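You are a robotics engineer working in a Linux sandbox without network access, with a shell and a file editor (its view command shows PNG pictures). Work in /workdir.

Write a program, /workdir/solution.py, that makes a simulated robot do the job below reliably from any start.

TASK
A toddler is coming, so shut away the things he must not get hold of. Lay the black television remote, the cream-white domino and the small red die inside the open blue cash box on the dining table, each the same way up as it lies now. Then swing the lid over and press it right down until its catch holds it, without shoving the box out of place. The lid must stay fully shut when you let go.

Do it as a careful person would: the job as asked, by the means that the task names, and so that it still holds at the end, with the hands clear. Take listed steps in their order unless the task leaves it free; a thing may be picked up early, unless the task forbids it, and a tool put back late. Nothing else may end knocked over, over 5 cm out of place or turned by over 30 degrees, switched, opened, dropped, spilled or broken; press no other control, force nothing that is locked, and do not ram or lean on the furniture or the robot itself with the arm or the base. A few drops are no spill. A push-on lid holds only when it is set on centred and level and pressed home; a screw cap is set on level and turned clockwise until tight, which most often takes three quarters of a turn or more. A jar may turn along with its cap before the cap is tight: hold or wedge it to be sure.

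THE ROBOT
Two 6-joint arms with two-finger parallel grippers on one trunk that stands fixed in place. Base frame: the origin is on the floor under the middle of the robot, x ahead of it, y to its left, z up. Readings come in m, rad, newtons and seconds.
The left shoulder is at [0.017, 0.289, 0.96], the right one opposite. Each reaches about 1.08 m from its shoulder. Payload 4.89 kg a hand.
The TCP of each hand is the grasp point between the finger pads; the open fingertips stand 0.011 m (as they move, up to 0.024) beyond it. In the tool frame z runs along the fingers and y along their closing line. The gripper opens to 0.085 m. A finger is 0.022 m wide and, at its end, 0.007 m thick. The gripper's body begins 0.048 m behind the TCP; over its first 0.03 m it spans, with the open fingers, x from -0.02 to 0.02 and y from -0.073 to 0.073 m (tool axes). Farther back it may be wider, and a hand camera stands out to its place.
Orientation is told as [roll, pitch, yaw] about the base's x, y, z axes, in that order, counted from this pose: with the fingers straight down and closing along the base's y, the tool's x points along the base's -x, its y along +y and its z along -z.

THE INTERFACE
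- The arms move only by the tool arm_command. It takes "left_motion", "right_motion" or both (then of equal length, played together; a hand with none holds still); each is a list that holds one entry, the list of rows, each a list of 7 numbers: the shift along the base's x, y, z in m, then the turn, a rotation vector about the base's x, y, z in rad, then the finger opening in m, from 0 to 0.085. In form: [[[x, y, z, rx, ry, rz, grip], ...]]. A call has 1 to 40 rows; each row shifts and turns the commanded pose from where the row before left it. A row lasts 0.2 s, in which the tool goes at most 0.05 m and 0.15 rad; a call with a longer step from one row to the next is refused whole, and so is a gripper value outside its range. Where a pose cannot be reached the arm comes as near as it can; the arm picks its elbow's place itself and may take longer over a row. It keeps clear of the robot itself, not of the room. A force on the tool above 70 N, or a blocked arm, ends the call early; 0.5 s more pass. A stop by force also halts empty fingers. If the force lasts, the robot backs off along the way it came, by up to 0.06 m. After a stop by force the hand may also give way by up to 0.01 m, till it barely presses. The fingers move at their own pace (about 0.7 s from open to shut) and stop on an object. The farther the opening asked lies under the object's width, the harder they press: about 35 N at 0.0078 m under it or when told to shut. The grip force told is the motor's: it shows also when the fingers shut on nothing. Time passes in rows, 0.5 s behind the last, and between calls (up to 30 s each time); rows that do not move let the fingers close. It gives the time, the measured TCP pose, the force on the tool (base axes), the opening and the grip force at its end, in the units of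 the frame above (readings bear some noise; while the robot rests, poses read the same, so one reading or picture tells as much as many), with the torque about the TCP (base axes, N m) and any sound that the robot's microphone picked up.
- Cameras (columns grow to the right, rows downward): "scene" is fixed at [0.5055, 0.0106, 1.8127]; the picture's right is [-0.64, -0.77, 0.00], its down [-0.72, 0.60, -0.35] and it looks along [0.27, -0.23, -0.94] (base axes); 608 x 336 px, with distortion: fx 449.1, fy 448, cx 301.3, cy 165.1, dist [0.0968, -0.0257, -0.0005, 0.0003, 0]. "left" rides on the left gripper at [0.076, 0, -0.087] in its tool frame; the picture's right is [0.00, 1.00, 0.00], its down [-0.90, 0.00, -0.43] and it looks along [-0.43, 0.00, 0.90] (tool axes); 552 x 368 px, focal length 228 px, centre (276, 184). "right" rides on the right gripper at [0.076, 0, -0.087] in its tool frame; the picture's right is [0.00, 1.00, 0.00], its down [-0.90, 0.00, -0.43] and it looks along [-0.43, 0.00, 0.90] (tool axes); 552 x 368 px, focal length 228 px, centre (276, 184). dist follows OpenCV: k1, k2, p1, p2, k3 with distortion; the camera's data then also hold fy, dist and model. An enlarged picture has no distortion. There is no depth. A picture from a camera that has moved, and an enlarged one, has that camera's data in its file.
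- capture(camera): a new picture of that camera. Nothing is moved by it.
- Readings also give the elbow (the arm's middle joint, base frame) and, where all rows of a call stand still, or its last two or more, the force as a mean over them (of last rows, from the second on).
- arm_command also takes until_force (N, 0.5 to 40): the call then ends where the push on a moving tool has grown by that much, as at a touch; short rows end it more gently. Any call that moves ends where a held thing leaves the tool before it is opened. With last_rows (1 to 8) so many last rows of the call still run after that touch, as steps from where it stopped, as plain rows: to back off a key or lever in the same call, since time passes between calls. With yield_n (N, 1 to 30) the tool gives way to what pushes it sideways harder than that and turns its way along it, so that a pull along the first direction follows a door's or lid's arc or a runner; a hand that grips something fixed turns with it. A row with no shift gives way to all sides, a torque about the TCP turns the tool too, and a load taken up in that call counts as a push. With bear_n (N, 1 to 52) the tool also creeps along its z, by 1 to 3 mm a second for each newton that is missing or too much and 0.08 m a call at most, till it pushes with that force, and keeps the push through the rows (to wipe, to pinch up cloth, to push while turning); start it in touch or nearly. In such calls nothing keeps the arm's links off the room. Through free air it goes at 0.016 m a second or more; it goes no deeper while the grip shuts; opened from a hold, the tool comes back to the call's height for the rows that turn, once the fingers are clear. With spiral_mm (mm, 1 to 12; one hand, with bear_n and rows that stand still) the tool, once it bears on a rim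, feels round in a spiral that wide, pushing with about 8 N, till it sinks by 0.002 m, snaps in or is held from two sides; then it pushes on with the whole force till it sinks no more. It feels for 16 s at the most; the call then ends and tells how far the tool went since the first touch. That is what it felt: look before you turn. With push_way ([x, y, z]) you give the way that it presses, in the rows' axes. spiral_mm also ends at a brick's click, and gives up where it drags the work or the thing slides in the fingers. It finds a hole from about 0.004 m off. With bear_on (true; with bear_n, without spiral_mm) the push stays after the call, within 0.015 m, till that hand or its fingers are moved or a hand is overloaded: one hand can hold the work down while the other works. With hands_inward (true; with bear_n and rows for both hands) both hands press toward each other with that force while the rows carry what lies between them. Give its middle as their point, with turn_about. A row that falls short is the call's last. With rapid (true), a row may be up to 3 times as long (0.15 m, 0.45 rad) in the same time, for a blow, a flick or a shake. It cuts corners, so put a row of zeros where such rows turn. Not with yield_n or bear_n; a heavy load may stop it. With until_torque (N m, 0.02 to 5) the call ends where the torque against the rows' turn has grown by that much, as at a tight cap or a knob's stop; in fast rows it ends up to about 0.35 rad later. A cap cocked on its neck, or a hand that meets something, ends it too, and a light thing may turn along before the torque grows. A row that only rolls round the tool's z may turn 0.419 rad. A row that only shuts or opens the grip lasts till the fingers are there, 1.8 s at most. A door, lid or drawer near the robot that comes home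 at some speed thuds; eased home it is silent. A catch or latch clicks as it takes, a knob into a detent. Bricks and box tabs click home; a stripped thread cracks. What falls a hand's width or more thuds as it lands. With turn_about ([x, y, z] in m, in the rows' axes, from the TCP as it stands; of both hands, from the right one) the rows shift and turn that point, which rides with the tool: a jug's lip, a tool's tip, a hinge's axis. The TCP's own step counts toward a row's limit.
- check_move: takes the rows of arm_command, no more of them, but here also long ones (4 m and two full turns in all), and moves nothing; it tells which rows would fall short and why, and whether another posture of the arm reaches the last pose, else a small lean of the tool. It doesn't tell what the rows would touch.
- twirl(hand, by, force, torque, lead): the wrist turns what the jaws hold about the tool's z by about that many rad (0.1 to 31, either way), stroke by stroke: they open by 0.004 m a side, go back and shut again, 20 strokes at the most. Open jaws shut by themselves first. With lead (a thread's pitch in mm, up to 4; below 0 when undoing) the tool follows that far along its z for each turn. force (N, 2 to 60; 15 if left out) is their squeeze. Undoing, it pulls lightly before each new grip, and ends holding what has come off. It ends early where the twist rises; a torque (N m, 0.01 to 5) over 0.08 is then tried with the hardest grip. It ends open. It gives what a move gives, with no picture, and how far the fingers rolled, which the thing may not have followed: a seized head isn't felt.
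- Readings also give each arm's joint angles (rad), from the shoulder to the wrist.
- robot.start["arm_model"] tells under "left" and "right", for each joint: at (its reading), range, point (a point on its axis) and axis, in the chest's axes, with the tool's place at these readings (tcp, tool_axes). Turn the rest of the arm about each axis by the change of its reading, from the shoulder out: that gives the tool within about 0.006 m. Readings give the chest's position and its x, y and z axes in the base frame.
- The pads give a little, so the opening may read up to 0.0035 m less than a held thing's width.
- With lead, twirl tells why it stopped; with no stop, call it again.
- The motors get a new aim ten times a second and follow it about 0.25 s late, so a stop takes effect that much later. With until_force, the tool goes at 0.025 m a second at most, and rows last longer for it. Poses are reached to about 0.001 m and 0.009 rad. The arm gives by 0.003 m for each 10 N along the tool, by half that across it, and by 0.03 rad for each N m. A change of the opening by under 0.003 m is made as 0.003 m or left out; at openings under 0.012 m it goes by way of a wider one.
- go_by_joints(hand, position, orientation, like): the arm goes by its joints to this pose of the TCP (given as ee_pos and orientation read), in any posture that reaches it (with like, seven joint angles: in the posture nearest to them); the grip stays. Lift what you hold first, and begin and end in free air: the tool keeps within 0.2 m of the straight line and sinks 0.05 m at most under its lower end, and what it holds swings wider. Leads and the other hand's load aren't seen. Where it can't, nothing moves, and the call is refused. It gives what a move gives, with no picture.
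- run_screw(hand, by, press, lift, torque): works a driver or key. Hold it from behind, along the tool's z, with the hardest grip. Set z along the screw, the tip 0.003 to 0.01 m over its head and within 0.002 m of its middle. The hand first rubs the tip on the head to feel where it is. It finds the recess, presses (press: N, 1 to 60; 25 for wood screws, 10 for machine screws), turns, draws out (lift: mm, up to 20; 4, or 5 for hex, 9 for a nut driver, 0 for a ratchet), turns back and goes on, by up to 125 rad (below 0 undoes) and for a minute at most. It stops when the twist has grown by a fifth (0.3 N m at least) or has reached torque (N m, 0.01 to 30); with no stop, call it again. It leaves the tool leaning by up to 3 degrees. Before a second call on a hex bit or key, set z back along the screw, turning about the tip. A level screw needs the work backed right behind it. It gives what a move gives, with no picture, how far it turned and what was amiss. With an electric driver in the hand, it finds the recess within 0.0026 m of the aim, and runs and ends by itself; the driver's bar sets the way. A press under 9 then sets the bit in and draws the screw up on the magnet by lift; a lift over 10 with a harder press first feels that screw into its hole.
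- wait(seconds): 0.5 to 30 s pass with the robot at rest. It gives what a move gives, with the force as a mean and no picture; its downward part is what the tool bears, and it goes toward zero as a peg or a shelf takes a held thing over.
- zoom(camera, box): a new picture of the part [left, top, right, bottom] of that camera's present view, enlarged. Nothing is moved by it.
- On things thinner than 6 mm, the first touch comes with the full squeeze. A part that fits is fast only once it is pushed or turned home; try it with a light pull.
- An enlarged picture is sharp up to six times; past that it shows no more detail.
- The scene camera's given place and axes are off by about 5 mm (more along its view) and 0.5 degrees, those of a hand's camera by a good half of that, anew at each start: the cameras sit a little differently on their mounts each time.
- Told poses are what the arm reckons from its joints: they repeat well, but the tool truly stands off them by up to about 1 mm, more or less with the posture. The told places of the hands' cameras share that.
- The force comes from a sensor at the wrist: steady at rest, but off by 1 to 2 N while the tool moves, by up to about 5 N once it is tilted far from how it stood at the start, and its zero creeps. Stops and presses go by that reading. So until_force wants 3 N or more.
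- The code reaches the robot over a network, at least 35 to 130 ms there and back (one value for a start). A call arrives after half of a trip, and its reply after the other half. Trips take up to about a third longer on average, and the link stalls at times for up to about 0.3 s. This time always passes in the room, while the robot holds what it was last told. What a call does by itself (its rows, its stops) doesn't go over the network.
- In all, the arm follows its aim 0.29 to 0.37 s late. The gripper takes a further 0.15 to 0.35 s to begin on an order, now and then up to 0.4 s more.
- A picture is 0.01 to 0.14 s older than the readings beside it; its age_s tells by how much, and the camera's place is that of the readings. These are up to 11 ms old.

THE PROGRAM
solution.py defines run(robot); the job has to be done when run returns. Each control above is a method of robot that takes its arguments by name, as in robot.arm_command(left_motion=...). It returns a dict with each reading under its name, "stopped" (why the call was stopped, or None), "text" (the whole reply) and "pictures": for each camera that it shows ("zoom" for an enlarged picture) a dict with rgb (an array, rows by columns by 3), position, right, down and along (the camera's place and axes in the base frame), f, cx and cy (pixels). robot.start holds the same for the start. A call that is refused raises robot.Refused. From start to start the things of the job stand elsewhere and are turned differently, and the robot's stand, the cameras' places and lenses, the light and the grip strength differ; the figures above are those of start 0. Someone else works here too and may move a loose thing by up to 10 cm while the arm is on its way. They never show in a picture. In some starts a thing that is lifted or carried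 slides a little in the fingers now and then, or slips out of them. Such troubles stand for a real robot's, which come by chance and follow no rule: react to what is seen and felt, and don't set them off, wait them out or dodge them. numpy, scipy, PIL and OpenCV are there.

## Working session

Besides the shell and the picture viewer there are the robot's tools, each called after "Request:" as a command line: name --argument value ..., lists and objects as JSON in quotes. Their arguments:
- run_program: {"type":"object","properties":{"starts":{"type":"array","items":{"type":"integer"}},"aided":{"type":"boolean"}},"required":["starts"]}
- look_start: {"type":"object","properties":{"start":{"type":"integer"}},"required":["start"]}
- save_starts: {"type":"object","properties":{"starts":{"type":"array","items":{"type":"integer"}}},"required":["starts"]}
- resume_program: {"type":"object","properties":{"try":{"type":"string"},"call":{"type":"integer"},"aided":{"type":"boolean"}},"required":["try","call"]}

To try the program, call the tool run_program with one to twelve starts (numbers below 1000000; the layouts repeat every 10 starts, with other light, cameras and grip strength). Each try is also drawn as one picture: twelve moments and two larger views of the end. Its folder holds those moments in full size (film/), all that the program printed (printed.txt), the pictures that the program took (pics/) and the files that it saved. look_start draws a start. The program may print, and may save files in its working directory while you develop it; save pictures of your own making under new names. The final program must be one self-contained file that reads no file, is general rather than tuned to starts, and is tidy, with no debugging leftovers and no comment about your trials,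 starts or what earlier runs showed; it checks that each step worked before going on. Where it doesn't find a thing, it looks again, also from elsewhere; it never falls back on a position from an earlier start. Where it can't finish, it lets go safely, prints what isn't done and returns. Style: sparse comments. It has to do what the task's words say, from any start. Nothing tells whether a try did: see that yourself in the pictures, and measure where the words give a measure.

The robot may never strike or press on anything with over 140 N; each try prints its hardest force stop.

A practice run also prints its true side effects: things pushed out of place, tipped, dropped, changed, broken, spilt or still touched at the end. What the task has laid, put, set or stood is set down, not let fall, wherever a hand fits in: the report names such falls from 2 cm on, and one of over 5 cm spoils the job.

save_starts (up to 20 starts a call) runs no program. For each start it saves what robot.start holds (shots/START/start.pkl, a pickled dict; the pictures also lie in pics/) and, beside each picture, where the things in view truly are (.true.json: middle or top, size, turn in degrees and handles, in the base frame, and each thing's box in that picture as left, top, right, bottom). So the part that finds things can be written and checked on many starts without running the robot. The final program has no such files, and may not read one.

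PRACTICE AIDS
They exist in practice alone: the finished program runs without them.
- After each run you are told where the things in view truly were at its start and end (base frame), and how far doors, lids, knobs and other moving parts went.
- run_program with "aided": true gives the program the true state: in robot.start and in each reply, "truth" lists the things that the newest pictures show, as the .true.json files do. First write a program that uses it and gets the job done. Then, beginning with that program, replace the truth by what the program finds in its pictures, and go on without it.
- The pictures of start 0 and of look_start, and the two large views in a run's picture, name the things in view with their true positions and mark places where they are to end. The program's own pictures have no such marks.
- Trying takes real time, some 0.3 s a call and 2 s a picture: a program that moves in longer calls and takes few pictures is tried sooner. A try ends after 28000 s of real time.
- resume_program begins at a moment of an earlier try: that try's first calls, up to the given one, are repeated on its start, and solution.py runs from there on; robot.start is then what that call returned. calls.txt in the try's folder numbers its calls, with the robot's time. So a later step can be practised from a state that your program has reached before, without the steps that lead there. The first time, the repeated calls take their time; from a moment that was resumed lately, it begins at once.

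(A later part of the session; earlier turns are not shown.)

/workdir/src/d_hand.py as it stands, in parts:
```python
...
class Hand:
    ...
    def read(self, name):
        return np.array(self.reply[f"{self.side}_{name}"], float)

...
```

```bash
cd /workdir && sed -n '/domino/,$p' runs/014_start4/events.txt | grep -v "confirm" | cut -c1-200 | sed -n 8,60p
```

```text
 35    98 lay -> 
 37   100 check_box -> ['domino [ 0.7405 -0.187   0.789 ] -34', 'die [ 0.9328 -0.4018  0.789 ] 2', 'remote [ 0.8676 -0.035   0.793 ] -2']
 37   100 wrong_face -> 5
 37   100 take domino [ 0.7405 -0.187   0.789 ] -34 w0.048 o0.066 cost 0.7 skew 0.0 turn True pose [ 0.7348 -0.1956  0.8152  0.4355 -0.2906  0.9823]
 45   118    touch [ 0.5225 -0.5707  8.3099] (4, 0.001) [-0.3 -0.4  1.4]
 48   122 take -> 0.0481
 48   122 lay domino [ 0.7898 -0.3909  0.789 ] 210
 53   150    touch [ 0.4362  0.3163 10.9757] (3, 0.001) [2.  0.4 0. ]
 56   155 lay -> 
 56   155 wrong_face -> 4
 56   155 take domino [ 0.7898 -0.3909  0.789 ] 210 w0.048 o0.066 cost 0.7 skew 0.0 turn True pose [ 0.781  -0.3755  0.8152 -0.4534 -0.2618 -1.0472]
 60   169    touch [0.241  0.0865 8.2099] (4, 0.001) [-1.6  0.4  2.2]
 63   173 take -> 0.0481
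 63   173 lay domino [ 0.7898 -0.3909  0.789 ] 210
 66   183    touch [-0.2138 -0.2789  9.0757] (3, 0.001) [2.3 1.  0.4]
 69   187 lay -> 
 96   267 wrong_face -> 5
 96   267 take domino [ 0.7898 -0.3909  0.789 ] 210 w0.048 o0.066 cost 0.6 skew 0.0 turn True pose [ 0.7969 -0.4031  0.8113  0.9069  0.5236 -1.0472]
102   284    touch [-0.2966  0.0156  8.9278] (4, 0.001) [2.1 0.4 0.9]
105   288 take -> 0.0481
105   288 lay domino [ 0.7898 -0.4209  0.789 ] 135
110   314    touch [-0.1763  0.1589  8.2287] (3, 0.001) [-0.9 -0.2  1.1]
113   319 lay -> 
113   319 wrong_face -> 4
113   319 take domino [ 0.7898 -0.4209  0.789 ] 135 w0.048 o0.066 cost 0.0 skew 0.0 turn True pose [ 0.8043 -0.4064  0.814  -0.5554  0.5554  0.7854]
117   332    touch [0.663  0.1983 8.5296] (4, 0.001) [ 0.5 -0.1  0.9]
120   336 take -> 0.0481
120   336 lay domino [ 0.7898 -0.4209  0.789 ] 150
124   356    touch [-0.2556  0.6337  9.7689] (3, 0.001) [-0.3  0.4  1. ]
127   361 lay -> 
129   368 wrong_face -> 0
129   368 take domino [ 0.7898 -0.4209  0.789 ] 150 w0.048 o0.066 cost 0.1 skew 0.0 turn False pose [ 0.7908 -0.4192  0.8139 -0.1511  0.0873  1.0472]
135   382    touch [ 0.4374 -0.2199  8.2085] (4, 0.001) [ 0.1 -0.1  1.5]
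138   386 take -> 0.0481
138   386 lay domino [0.8252 0.0127 0.793 ] 186
144   418    touch [-0.4505 -0.0812  9.8635] (3, 0.001) [-0.4  0.5  1.8]
147   423 lay -> 
149   428 check_box -> ['die [ 0.9328 -0.4018  0.789 ] 2', 'remote [ 0.8673 -0.0368  0.793 ] -1', 'domino [0.8237 0.013  0.793 ] 186']
149   428 take die [ 0.9328 -0.4018  0.789 ] 2 w0.016 o0.034 cost 0.7 skew 0.0 turn False pose [ 0.9331 -0.4106  0.818   0.6976  0.0283 -1.5303]
157   448    touch [ 0.099  -0.2082  8.6773] (4, 0.001) [0.8 0.7 1.2]
160   452 take -> 0.0161
160   452 lay die [ 0.82   -0.0854  0.793 ] 187
167   489    touch [-0.5224  1.2407  9.1536] (3, 0.001) [-1.7  0.3  1.5]
170   494 lay -> 
172   501 check_box -> ['remote [ 0.8684 -0.0347  0.793 ] -2', 'domino [0.8238 0.0132 0.793 ] 186', 'die [ 0.8194 -0.0825  0.793 ] 187']
174   505 lid_stands -> True
181   532 lid_stands -> False
184   545    touch [ 0.3887 -0.307   8.5981] (3,) [-1.2  0.1  1.5]
187   554    touch [ 0.3887 -0.507   8.4981] (3,) [-1.1  0.1  2.2]
188   556 press_lid -> True
### 177 arm_command heard: click
```

```bash
cd /workdir && python - <<'E'
import re
t=open('runs/014_start8/texts.txt').read().split('### ')[1:]
def show(a,b):
    for k in range(a,b+1):
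        g=lambda n:(re.search(n+r': (.*)',t[k-1]) or [0,''])[1]
        print(k,g('clock'),g('right_ee_pos'),g('right_orientation'),g('right_ft_force'),g('right_moment'),g('right_grip_width'),g('right_grasp_force'),'STOP' if 'stopped' in t[k-1] else '', re.findall('heard.*',t[k-1]))
    print()
for a,b in ((23,25),(162,165),(207,212),(260,263),(287,292),(317,322),(347,350),(375,378),(403,411)): show(a,b)
E
```

```text
23 59.1 [0.9113, -0.42, 0.8178] [-0.002, -0.529, 1.744] [0.0, -1.1, 0.0] [0.12, 0.05, 0.0] 0.0644 0.0  []
24 60.8 [0.9112, -0.42, 0.818] [-0.003, -0.529, 1.744] [-0.5, -1.1, 0.2] [0.11, -0.02, -0.02] 0.046 43.7  []
25 62.5 [0.9137, -0.4282, 0.8435] [0.007, -0.522, 1.745] [-0.1, -0.7, -0.4] [0.1, 0.03, 0.0] 0.0343 0.0 STOP []

162 448.3 [0.8199, -0.4673, 0.8143] [0.003, -0.169, -1.311] [-0.2, 0.2, 0.0] [-0.01, -0.05, 0.01] 0.0663 0.1  []
163 450.2 [0.82, -0.4672, 0.8144] [-0.008, -0.174, -1.309] [-0.5, 0.7, 0.3] [-0.09, -0.06, 0.0] 0.048 43.5  []
164 451.6 [0.8198, -0.4672, 0.8276] [0.003, -0.169, -1.311] [0.0, 0.5, -0.9] [-0.08, -0.03, -0.01] 0.048 43.6  []
165 465.6 [0.76, -0.3602, 0.8412] [0.119, -0.22, -0.902] [-0.5, 0.1, 0.4] [0.01, -0.07, 0.01] 0.0363 0.0 STOP []

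207 560.1 [0.7006, -0.4446, 0.8191] [0.003, 0.175, 0.298] [-0.4, 0.4, -0.2] [-0.06, -0.04, 0.01] 0.0335 0.1  []
208 562.0 [0.7006, -0.4446, 0.8191] [0.003, 0.175, 0.298] [-0.4, 0.5, -0.5] [-0.09, -0.04, 0.01] 0.016 43.7  []
209 563.3 [0.7019, -0.4447, 0.8324] [0.003, 0.175, 0.298] [-0.6, 0.3, -0.4] [-0.03, -0.07, 0.01] 0.016 43.9  []
210 577.0 [0.7499, -0.3681, 0.8317] [-0.002, 0.169, 0.314] [-0.5, 0.2, -0.3] [-0.04, -0.08, 0.01] 0.016 44.2  []
211 580.7 [0.7356, -0.3451, 0.8337] [-0.204, -0.007, 1.101] [-0.6, 0.2, 0.5] [0.0, -0.08, 0.01] 0.016 43.6  []
212 583.0 [0.7104, -0.2365, 0.8339] [-0.396, -0.026, 1.199] [-0.5, -0.3, 0.4] [0.08, -0.08, 0.03] 0.0035 0.0 STOP []

260 703.4 [0.7954, -0.419, 0.8143] [-0.002, 0.779, -1.07] [-0.7, -1.6, -0.3] [0.15, 0.01, -0.11] 0.0659 0.2  []
261 705.4 [0.7954, -0.4191, 0.8145] [0.005, 0.786, -1.065] [-0.6, -1.6, 0.2] [0.18, 0.02, -0.1] 0.048 43.9  []
262 706.8 [0.798, -0.4252, 0.8284] [-0.01, 0.784, -1.068] [-0.7, -1.5, -1.2] [0.21, 0.04, -0.11] 0.048 43.8  []
263 720.7 [0.7963, -0.4278, 0.8285] [0.054, 0.775, -0.715] [-0.7, -1.0, -0.4] [0.08, 0.01, -0.08] 0.0359 0.0 STOP []

287 777.1 [0.7973, -0.4326, 0.8144] [0.005, 0.784, -1.07] [-1.0, -1.5, -0.4] [0.14, -0.03, -0.11] 0.0663 0.0  []
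288 779.0 [0.7973, -0.4327, 0.8145] [0.007, 0.784, -1.07] [-0.8, -1.8, -0.1] [0.17, -0.01, -0.11] 0.048 44.0  []
289 780.4 [0.8002, -0.4382, 0.8277] [-0.004, 0.789, -1.068] [-1.2, -1.0, -0.7] [0.11, -0.01, -0.12] 0.048 43.2  []
290 799.4 [0.7263, -0.43, 0.8328] [-0.154, 0.54, 1.346] [-0.6, 1.5, -0.4] [-0.14, -0.1, 0.02] 0.048 44.1  []
291 801.3 [0.7263, -0.3839, 0.8346] [-0.379, 0.623, 1.431] [-1.1, 1.4, -0.2] [-0.09, -0.16, 0.02] 0.048 43.5  []
292 803.9 [0.6917, -0.2583, 0.8321] [-0.443, 0.663, 1.401] [-0.5, 1.3, 0.2] [-0.04, -0.09, -0.03] 0.0363 0.3 STOP []

317 866.4 [0.7275, -0.3158, 0.8145] [0.0, 0.784, -1.391] [-0.3, -1.6, -0.1] [0.14, 0.03, -0.02] 0.0659 0.1  []
318 868.4 [0.7275, -0.3158, 0.8145] [0.0, 0.784, -1.391] [-0.2, -1.8, 0.1] [0.17, 0.05, -0.01] 0.048 43.8  []
319 869.7 [0.7278, -0.3229, 0.8286] [0.005, 0.792, -1.378] [-0.5, -1.6, 0.0] [0.11, 0.01, -0.05] 0.048 43.8  []
320 889.4 [0.7323, -0.33, 0.8368] [-0.084, 0.162, 1.219] [-0.4, 1.0, 0.1] [-0.13, -0.08, 0.02] 0.048 44.1  []
321 890.5 [0.7323, -0.3301, 0.8366] [-0.094, 0.16, 1.227] [-0.6, 0.8, -0.3] [-0.11, -0.11, 0.02] 0.048 43.8  []
322 893.1 [0.7052, -0.262, 0.8368] [-0.509, 0.382, 1.567] [-0.4, 0.7, 0.5] [0.0, -0.04, -0.02] 0.0359 0.0 STOP []

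347 956.5 [0.7371, -0.2868, 0.8148] [-0.005, 0.782, -1.742] [-0.4, -1.8, 0.5] [0.11, 0.04, 0.05] 0.0663 0.1  []
348 958.4 [0.7372, -0.2869, 0.8149] [-0.005, 0.784, -1.742] [-0.3, -1.5, 0.7] [0.09, 0.04, 0.03] 0.048 43.9  []
349 959.7 [0.7362, -0.292, 0.8277] [-0.005, 0.782, -1.742] [-0.1, -1.0, 0.0] [0.07, 0.06, 0.05] 0.048 43.5  []
350 975.1 [0.7371, -0.3026, 0.8297] [0.269, 0.829, -0.754] [-0.9, -1.4, -0.2] [0.11, 0.01, -0.09] 0.0363 0.0 STOP []

375 1035.6 [0.7391, -0.2975, 0.8147] [0.004, 0.785, -1.257] [-0.4, -1.3, 0.2] [0.08, 0.02, -0.04] 0.0663 0.0  []
376 1037.3 [0.7392, -0.2976, 0.8148] [-0.009, 0.79, -1.264] [-0.8, -1.4, 0.6] [0.08, 0.0, -0.08] 0.048 43.7  []
377 1038.7 [0.7412, -0.3043, 0.8279] [0.004, 0.785, -1.266] [-0.5, -1.7, 0.2] [0.1, 0.0, -0.05] 0.048 43.7  []
378 1054.9 [0.7679, -0.3522, 0.8313] [0.26, 0.677, 0.375] [-0.5, 0.5, -0.6] [-0.05, 0.02, 0.06] 0.0363 0.2 STOP []

403 1109.7 [0.7644, -0.3355, 0.8146] [0.007, 0.698, -0.204] [-0.9, -0.3, -0.9] [0.04, 0.02, -0.02] 0.0663 0.0  []
404 1111.6 [0.7646, -0.3353, 0.816] [0.007, 0.698, -0.196] [-0.9, 0.0, 0.2] [0.03, -0.04, -0.03] 0.048 43.9  []
405 1113.0 [0.7642, -0.3365, 0.8275] [-0.005, 0.698, -0.211] [-1.2, 0.1, -0.8] [-0.02, -0.04, -0.01] 0.048 43.8  []
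406 1130.4 [0.7428, -0.3444, 0.8357] [-0.08, 0.159, 1.367] [-0.5, 0.8, 0.1] [-0.09, -0.08, 0.01] 0.048 43.7  []
407 1134.1 [0.6971, -0.2683, 0.8296] [-0.263, 0.648, 1.984] [-0.5, 1.1, 0.5] [-0.02, -0.04, -0.05] 0.048 44.3  []
408 1136.4 [0.6837, -0.1845, 0.8296] [-0.145, 0.485, 1.7] [-0.6, 1.1, -0.1] [-0.09, -0.11, -0.01] 0.048 44.0  []
409 1138.7 [0.7135, -0.1272, 0.8867] [-0.129, 0.564, 1.679] [-0.5, 1.0, 0.3] [-0.05, -0.08, 0.0] 0.048 43.7  []
410 1141.4 [0.8268, -0.1285, 0.8906] [0.002, 0.698, 1.588] [-1.3, 2.4, -0.5] [-0.25, -0.17, 0.1] 0.048 44.2  []
411 1145.8 [0.8268, -0.1287, 0.8232] [0.0, 0.696, 1.586] [-1.0, 1.9, 0.2] [-0.11, -0.14, 0.08] 0.048 43.8  []
```

```bash
cd /workdir && cat build.sh && wc -l src/*.py && cat src/e_job.py
```

```text
#!/bin/sh
cd /workdir; cat src/a_geom.py src/b_plan.py src/c_vision.py src/d_hand.py src/e_job.py $1 > solution.py; python -m pyflakes solution.py 2>/dev/null; python -c "import solution"
  305 src/a_geom.py
  409 src/b_plan.py
  370 src/c_vision.py
   92 src/d_hand.py
   30 src/dev0.py
  110 src/dev1.py
   31 src/dev2.py
   57 src/dev3.py
   30 src/dev4.py
   26 src/dev5.py
  354 src/e_job.py
 1814 total


# ---------------------------------------------------------------- the job

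# Camera places and what they look at, in the box's frame, for a robot at its -x end.
OVER_BOX = ((-0.13, 0.02, 0.33), (0, 0.02, 0.02))
BEFORE_LID = ((-0.1, 0.2, 0.36), (-0.02, -0.03, 0.04))
SURVEY = [((-0.26, -0.1, 0.5), (0.02, -0.1, 0)), BEFORE_LID, OVER_BOX, ((-0.2, -0.3, 0.38), (0.04, -0.28, 0)),
          ((-0.05, -0.25, 0.46), (0.22, -0.25, 0)), ((-0.08, -0.44, 0.33), (0, -0.2, 0.02))]
SEARCH = [((-0.1, -0.55, 0.33), (-0.03, -0.5, 0)), ((-0.28, -0.2, 0.26), (0.02, -0.14, 0)),
          ((-0.28, 0.0, 0.28), (-0.1, 0, 0)), ((0.02, 0.1, 0.4), (0.1, 0, 0)), ((-0.12, 0.3, 0.36), (-0.03, 0.2, 0))]


class Job:
    def __init__(self, robot):
        self.robot = robot
        self.hand = self.world = self.tint = self.missed = None
        self.mount = np.zeros(6)
        self.held = EMPTY
        self.unsure = True
        self.way_up = {}
        self.shaken = set()
        self.latched = False

    # Looking

    def begin(self):
        """Finds the box, takes the hand on the side of its hinge and moves the other one out of the way."""
        hands, pictures = [Hand(self.robot, side) for side in ("left", "right")], dict(self.robot.start["pictures"])
        for reach, spread, lean in ((0.4, 0.0, 0.3), (0.45, 0.2, 0.6), (0.5, -0.1, 0.5), (None,) * 3):
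            box = search_box([View(pictures["scene"])] + [View(pictures[hand.side], hand.arm) for hand in hands])
            if box:
                break
            if reach is None:
                raise Trouble("the cash box is not to be found")
            for hand in hands:
                hand.go(hand.aloft(reach, spread, lean), 0.035)
                pictures[hand.side] = hand.picture()
            pictures["scene"] = hands[0].call("capture", camera="scene")["pictures"]["scene"]
        self.hand, idle = sorted(hands, key=lambda hand: box.to_local(hand.arm.base)[1])
        idle.go(idle.aloft(0.4, 0.21, 0.0), 0.035)
        self.world = World(box)

    def travel(self, goal):
        hand, held = self.hand, self.held
        stops = find_path(hand.arm, self.world, hand.pose, goal, held, held.width or hand.opening)
        hand.follow(stops, 0.02 if held.thing else 0.035, held)

    def view(self, point=None, half=0.0):
        return View(self.hand.picture(point, half), self.hand.arm, self.hand.width, self.mount, self.tint)

    def looks(self, stations, half=None):
        """Views from those of the stations, pairs of a camera place and a target, that the hand can get to."""
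        for eye, target in stations:
            pose = choose_view(self.hand.arm, self.world, target, eye, WIDE)
            if pose is not None:
                self.hand.opening = WIDE
                self.travel(pose)
                yield self.view(target, half) if half else self.view()

    def round_box(self, stations, half=None):
        box = self.world.box
        return self.looks(box.to_room(np.multiply(stations, [-box.near_end(self.hand.arm), 1, 1])), half)

    def close_looks(self, name):
        """Close views of the thing from one side after another, with the thing as each shows it."""
        thing = self.world.things[name]
        stations = [(eye, thing.foot) for eye in sight_lines(self.hand.arm, self.world, thing)]
        for view in self.looks(stations, 0.03 + thing.size[0] / 2):
            seen = find_thing([view], self.world, self.world.things[name], 0.02)
            if seen:
                yield view, seen

    def survey(self):
        """Finds the box and all that lies round it afresh."""
        world, views = self.world, list(self.round_box(SURVEY))
        world.box, self.mount = fit_box(views, search_box(views[:3]) or world.box, self.mount)
        if world.edge is None:
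            self.tint = np.median([view.tint for view in views], axis=0)
            world.edge = find_edge(views, world.box)
            world.chair_gap = find_chair_gap(views, world)
        world.bowl = find_bowl(views, world)
        further, missing = self.round_box(SEARCH), list(SIZES)
        while True:
            for name in list(missing):
                known = world.things.pop(name, None)
                thing = find_thing(views, world, known or Thing(name, world.box.foot, 0.0, SIZES[name]), 0.6, bool(known))
                if thing:
                    world.things[name] = thing
                    missing.remove(name)
            if not missing or not (view := next(further, None)):
                break
            views.append(view)
        self.unsure = False
        for name, thing in world.things.items():
            if name not in self.way_up:
                self.way_up[name] = (self.read_die(lambda faces: faces[0]) if name == "die"
                                     else any(shows_top(view, thing) for view in views))

    def read_die(self, question):
        """Looks at the die until its pips settle the question; gives the answer, or None."""
        readings = []
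        for view, die in self.close_looks("die"):
            self.world.things["die"] = die
            readings += count_pips(view, self.world, die)
            if (answer := settle(readings, question)) is not None:
                return answer
        return None

    def confirm(self, thing):
        """The thing as it is seen just before it is touched."""
        if thing.on_edge:
            return thing
        seen = find_thing([self.view(thing.foot, 0.03 + thing.size[0] / 2)], self.world, thing, 0.02)
        if seen:
            shift, along = seen.foot - thing.foot, about(2, thing.yaw)[:, 0]
            if thing.long and abs(shift @ along) < 0.025:
                shift -= along * (shift @ along)
            if np.linalg.norm(shift) + abs(seen.yaw - thing.yaw) * (thing.size[0] - thing.size[1]) / 2 < 0.008:
                return replace(thing, foot=thing.foot + shift)
        # A thing that this view misses a second time, though the survey finds it in the same place, is there.
        if self.missed and np.linalg.norm(self.missed.foot - thing.foot) < 0.006:
            return thing
        self.missed = thing
        raise Trouble(f"the {thing.name} is not where it was")

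    def check_box(self):
        """Checks that all that has been laid in the box lies there."""
        world = self.world
        views = list(self.round_box([OVER_BOX], 0.14))
        for name in filter(world.stowed, SIZES):
            seen = find_thing(views, world, world.things.pop(name), 0.02)
            if seen is None:
                raise Trouble(f"the {name} is not to be seen in the box")
            world.things[name] = seen

    # Handling

    def holding(self):
        return self.held.thing is not None and self.hand.width > self.held.width - 0.005

    def take(self, grasp):
        """Feels for the table on both sides of the thing, grips it just above that and lifts it a little."""
        hand, thing = self.hand, grasp.thing
        hand.opening = grasp.opening
        self.travel(shifted(grasp.holding(thing.foot, thing.yaw + grasp.skew), grasp.way * APPROACH))
        thing = self.confirm(thing)
        pose = grasp.holding(thing.foot, thing.yaw + grasp.skew)
        if hand.feel(shifted(pose, grasp.way * HOVER), 6, 0.005):
            raise Trouble(f"something is in the way to the {thing.name}")
        self.confirm(thing)
        rise = grasp.gap - axes_of(pose)[2, 2] * (tip_reach(grasp.width) - tip_reach(grasp.opening))
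        touched = hand.feel(shifted(pose, UP * 0.002), 5, 0.004) or hand.feel(shifted(pose, -UP * (rise + 0.008)), 4, 0.001)
        if not touched or hand.pose[2] + rise > pose[2] + 0.006:
            raise Trouble(f"the fingers did not find the table beside the {thing.name}")
        hand.nudge(UP * rise, 2)
        hand.grip(grasp.width - SQUEEZE)
        if not -0.004 < hand.width - grasp.width < 0.008:
            self.shaken.add(thing.name)
            raise Trouble(f"the {thing.name} is not rightly between the fingers")
        self.held = grasp.turned or grasp
        lift = APPROACH if self.world.box.covers(thing.foot) else min(thing.carry / grasp.way[2], APPROACH)
        hand.go(shifted(pose, grasp.way * lift), 0.015)

    def lay(self, goal):
        """Carries what is held to the goal and lets go once it rests there."""
        hand, pose = self.hand, self.held.holding(goal.foot, goal.yaw)
        self.travel(shifted(pose, UP * (OVER_RIM if self.world.box.covers(goal.foot) else goal.carry)))
        touched = hand.feel(shifted(pose, UP * 0.005), 4, 0.004) or hand.feel(shifted(pose, -UP * 0.008), 3, 0.001)
        if goal.long and 0.004 < hand.pose[2] - pose[2] < 0.024:
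            # One end has sunk in the fingers; a light push lays the remote flat.
            hand.feel(shifted(pose, -UP * 0.003), 8, 0.001)
        if not self.holding():
            raise Trouble(f"the {goal.name} has slipped out")
        if not touched or hand.pose[2] - pose[2] > 0.015:
            raise Trouble(f"the {goal.name} does not come to rest where it should")
        hand.nudge(UP * 0.001)
        hand.grip(hand.width + RELEASE)
        self.held, self.world.things[goal.name] = EMPTY, goal
        hand.go(shifted(pose, UP * OVER_RIM))

    def slide(self, thing, pose, back, shift):
        """Draws the thing over the table under a fingertip."""
        hand = self.hand
        hand.grip(0)
        self.travel(shifted(pose, back))
        pose = shifted(pose, self.confirm(thing).foot - thing.foot)
        if hand.feel(shifted(pose, UP * 0.008), 5, 0.004) or not hand.feel(shifted(pose, -UP * 0.006), 3, 0.001):
            raise Trouble(f"the fingertip did not find the {thing.name}")
        self.shaken.add(thing.name)
        hand.nudge(shift, round(np.linalg.norm(shift) / 0.005), bear_n=4, push_way=[0, 0, -1])
        hand.go(shifted(hand.pose, back))
        self.unsure = True

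    def withdraw(self):
        """Backs the hand straight out; with a load, only as far as to carry it."""
        hand, held, world, distance = self.hand, self.held, self.world, APPROACH
        way = way_out(hand.arm, world, hand.pose, held.balls(hand.arm, hand.width), world.solids(held.thing))[1]
        if held.thing:
            foot = held.lie(hand.pose)[:3]
            height = world.support(foot) + (OVER_RIM if world.box.covers(foot) else held.thing.carry)
            distance = np.clip((height - foot[2]) / way[2], 0, APPROACH)
        hand.nudge(way * distance, 8)

    def recover(self, trouble):
        """Lays down what is still held and takes the hand out of the way."""
        print(f"Setback: {trouble}")
        hand, name = self.hand, self.held.thing and self.held.thing.name
        self.unsure = True
        if name:
            self.shaken.add(name)
            self.world.things.pop(name, None)
        if self.holding():
            with suppress(Trouble):
                self.withdraw()
                cost, goal = find_clearing(hand.arm, self.world, self.held)
                if cost < NEVER:
                    return self.lay(goal)
        if self.holding():
            hand.nudge(-UP * 0.3, 80, until_force=4)
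        self.held = EMPTY
        hand.grip(hand.width + RELEASE)
        self.withdraw()

    # The steps

    def wrong_face(self, name):
        """For a thing that may have tumbled: 0 if it lies the right way up, else the face that has to come up."""
        wanted = self.way_up[name]
        if not wanted:
            return 0
        if self.world.things[name].on_edge:
            return 4
        if name != "die":
            return 0 if any(shows_top(*look) for look in self.close_looks(name)) else 5
        face = self.read_die(lambda faces: faces.index(wanted))
        return 5 if face is None else face

    def advance(self, name):
        """Makes the next move with the thing; tells whether there was one to make."""
        arm, world = self.hand.arm, self.world
        if name not in world.things:
            self.unsure = True
            return False
        face = self.wrong_face(name) if name in self.shaken else 0
        thing = world.things[name]
        if face:
            move = Move() if thing.long else plan_turning(arm, world, thing, face)
        else:
            self.shaken.discard(name)
            move = (plan_direct if world.stowed(name) else plan_stowing)(arm, world, thing)
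            # What has dropped into the box is laid down afresh, if the hand can get at it.
            if world.stowed(name) and move.cost > 8:
                return True
        if not move.grasp or move.grasp.cost > 6:
            if slide := choose_slide(arm, world, thing, min(move.cost, 12)):
                self.slide(thing, *slide)
                return True
        if not move.grasp:
            return False
        self.take(move.grasp)
        self.lay(move.goal)
        if world.stowed(name):
            self.check_box()
        return True

    def left_out(self):
        return [name for name in SIZES if not self.world or not self.world.stowed(name) or name in self.shaken]

    def fill(self):
        tries = dict.fromkeys(SIZES, 0)
        while pending := [name for name in self.left_out() if tries[name] < 15]:
            name = min(pending, key=lambda name: tries[name] // 5)
            tries[name] += 1
            try:
                if self.unsure:
                    self.survey()
                if not self.advance(name):
                    tries[name] += 4
            except Trouble as trouble:
                self.recover(trouble)

    def lid_stands(self):
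        box = self.world.box
        body, lid = box_shapes(replace(box, lid=LID_OPEN))
        for view in self.round_box([BEFORE_LID, OVER_BOX]):
            region = view.cover([lid]) * (1 - view.cover([body, body + UP * LID_THICK])) * view.free
            if region.sum() > 300:
                return np.vdot(view.box_blue(), region) > 0.5 * region.sum()
        raise Trouble("the lid is not to be seen")

    def swing_lid(self):
        hand = self.hand
        poses, openings = choose_lid_swing(hand.arm, self.world)
        hand.opening, hand.heard = openings[0], ""
        self.travel(poses[0])
        if hand.feel(poses[1], 5, 0.005):
            raise Trouble("a finger has met the lid's edge")
        if stopped := hand.send(hand.rows(poses[2:-1], openings[2:-1])):
            raise Trouble(stopped)
        hand.opening = openings[-1]
        hand.go(poses[-1])

    def press_lid(self, force):
        """Presses the lid down over its catch and tells whether it stays down when the finger leaves it."""
        hand, box = self.hand, self.world.box
        spot = box.to_room([0.01 * box.near_end(hand.arm), 0.062, HINGE[2] + LID_THICK])
        fingertip = choose_fingertip(hand.arm, self.world, [spot], 0 * UP, self.world.surroundings())
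        if fingertip is None:
            raise Trouble("the lid is out of reach")
        pose = fingertip[0]
        hand.grip(0)
        self.travel(shifted(pose, UP * 0.05))
        if not hand.feel(shifted(pose, -UP * 0.008), 3) or hand.pose[2] > pose[2] + 0.02:
            raise Trouble("the lid does not lie on the box")
        depth = hand.pose[2] - pose[2] + force / STIFFNESS
        hand.nudge(-UP * depth, 20)
        pressed = hand.pose[2]
        hand.nudge(UP * (depth + 0.015), 6)
        hand.feel(shifted(pose, -UP * 0.008), 3)
        stays = hand.pose[2] < min(pressed + 0.0012, pose[2] + 0.004) and "click" in hand.heard
        hand.nudge(UP * 0.1, 8)
        return stays

    def shut(self):
        forces = [30, 45, 55]
        for _ in range(8):
            try:
                if self.lid_stands():
                    if self.unsure:
                        self.survey()
                    self.swing_lid()
                    continue
                self.world.box.lid = 0.05
                self.latched = self.press_lid(forces[0])
                del forces[0]
                if self.latched or not forces:
                    return
            except Trouble as trouble:
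                self.recover(trouble)


def run(robot):
    job = Job(robot)
    try:
        job.begin()
        job.fill()
        if all(map(job.world.stowed, SIZES)):
            job.shut()
    except Trouble as trouble:
        print(f"Stopped: {trouble}")
    undone = [f"the {name} is not in the box the right way up" for name in job.left_out()]
    undone += ["the lid is not latched"] * (not job.latched)
    print("Not done: " + "; ".join(undone) if undone else "Done: all three things are in the box and its lid is latched.")
```

```bash
cd /workdir && cat src/d_hand.py
```

```text
# ---------------------------------------------------------------- moving

class Hand:
    """Sends poses to one arm as rows and keeps its last readings."""

    def __init__(self, robot, side):
        self.robot, self.side = robot, side
        self.arm = Arm(robot.start, side)
        self.reply = robot.start
        self.opening = WIDE
        self.heard = ""

    def read(self, name):
        return np.array(self.reply[f"{self.side}_{name}"], float)

    @property
    def pose(self):
        return pose_of(self.read("ee_pos"), Rotation.from_euler("xyz", self.read("orientation")).as_matrix() @ DOWN)

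    @property
    def width(self):
        return float(self.read("grip_width"))

    def aloft(self, reach, spread, lean):
        """A pose high in the free air, so far ahead of the shoulder and out to its side."""
        base = self.arm.base
        return np.r_[base + [reach, spread * np.sign(base[1]), 0.28], 0, -lean, 0]

    def call(self, control, **arguments):
        try:
            return getattr(self.robot, control)(**arguments)
        except self.robot.Refused as refusal:
            raise Trouble(f"{control} was refused: {refusal}") from None

    def send(self, rows, **options):
        """Plays the rows and tells why they were stopped, if they were."""
        for first in range(0, len(rows), 40):
            motion = {f"{self.side}_motion": [np.asarray(rows[first:first + 40], float).tolist()]}
            self.reply = self.call("arm_command", **motion, **options)
            self.heard += self.reply["text"].lower()
            if self.reply["stopped"]:
                return self.reply["stopped"]
        return None

    def rows(self, poses, openings=None):
        poses = np.array([self.pose, *poses])
        axes = axes_of(poses)
        turns = Rotation.from_matrix(axes[1:] @ axes[:-1].transpose(0, 2, 1)).as_rotvec()
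        openings = np.full(len(turns), self.opening) if openings is None else openings
        return np.c_[np.diff(poses[:, :3], axis=0), turns, openings]

    def follow(self, stops, pace, grasp=EMPTY):
        """Takes what is held through the stops, easing in and out of each, and checks that it arrives."""
        for start, stop in zip(stops, stops[1:]):
            change = stop - start
            count = int(np.ceil(1.5 * max(np.linalg.norm(change[:3]) / pace, np.abs(change[3:]).sum() / 0.13))) + 1
            share = np.linspace(0, 1, count + 1)[1:, None]
            poses = grasp.tool(start + change * share ** 2 * (3 - 2 * share))
            stopped = self.send(self.rows(poses))
            miss = self.pose - poses[-1]
            if stopped or np.linalg.norm(miss[:3]) > 0.008 or np.linalg.norm(wrap(miss[3:])) > 0.06:
                raise Trouble(stopped or "the arm fell short of its aim")

    def go(self, goal, pace=0.02):
        self.follow(self.arm.unwound([self.pose, goal]), pace)

    def feel(self, goal, force, step=0.002):
        """Creeps toward the goal and tells whether something was touched."""
        stopped = self.send(self.rows(line(*self.arm.unwound([self.pose, goal]), step)[1:]), until_force=force)
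        if stopped and "as much as was asked" not in stopped:
            raise Trouble(stopped)
        return bool(stopped)

    def nudge(self, shift, rows=1, **options):
        return self.send([[*np.divide(shift, rows), 0, 0, 0, self.opening]] * rows, **options)

    def grip(self, opening):
        self.opening = float(np.clip(opening, 0, WIDE))
        self.nudge(0 * UP, 3)

    def picture(self, point=None, half=0.0):
        """A picture from the hand's camera; with a point, enlarged to show that far round it."""
        if point is None:
            return self.call("capture", camera=self.side)["pictures"][self.side]
        lens, pose = self.robot.start["pictures"][self.side], self.pose
        x, y, z = ((point - pose[:3]) @ axes_of(pose) - self.arm.camera) @ self.arm.camera_axes
        size = np.array(lens["rgb"].shape[1::-1])
        reach = size * np.clip(half * lens["f"] / z / size[1], 0.085, 0.5)
        middle = np.clip(np.array([x, y]) / z * lens["f"] + [lens["cx"], lens["cy"]], reach, size - reach)
        return self.call("zoom", camera=self.side, box=[int(v) for v in (*middle - reach, *middle + reach)])["pictures"]["zoom"]
```

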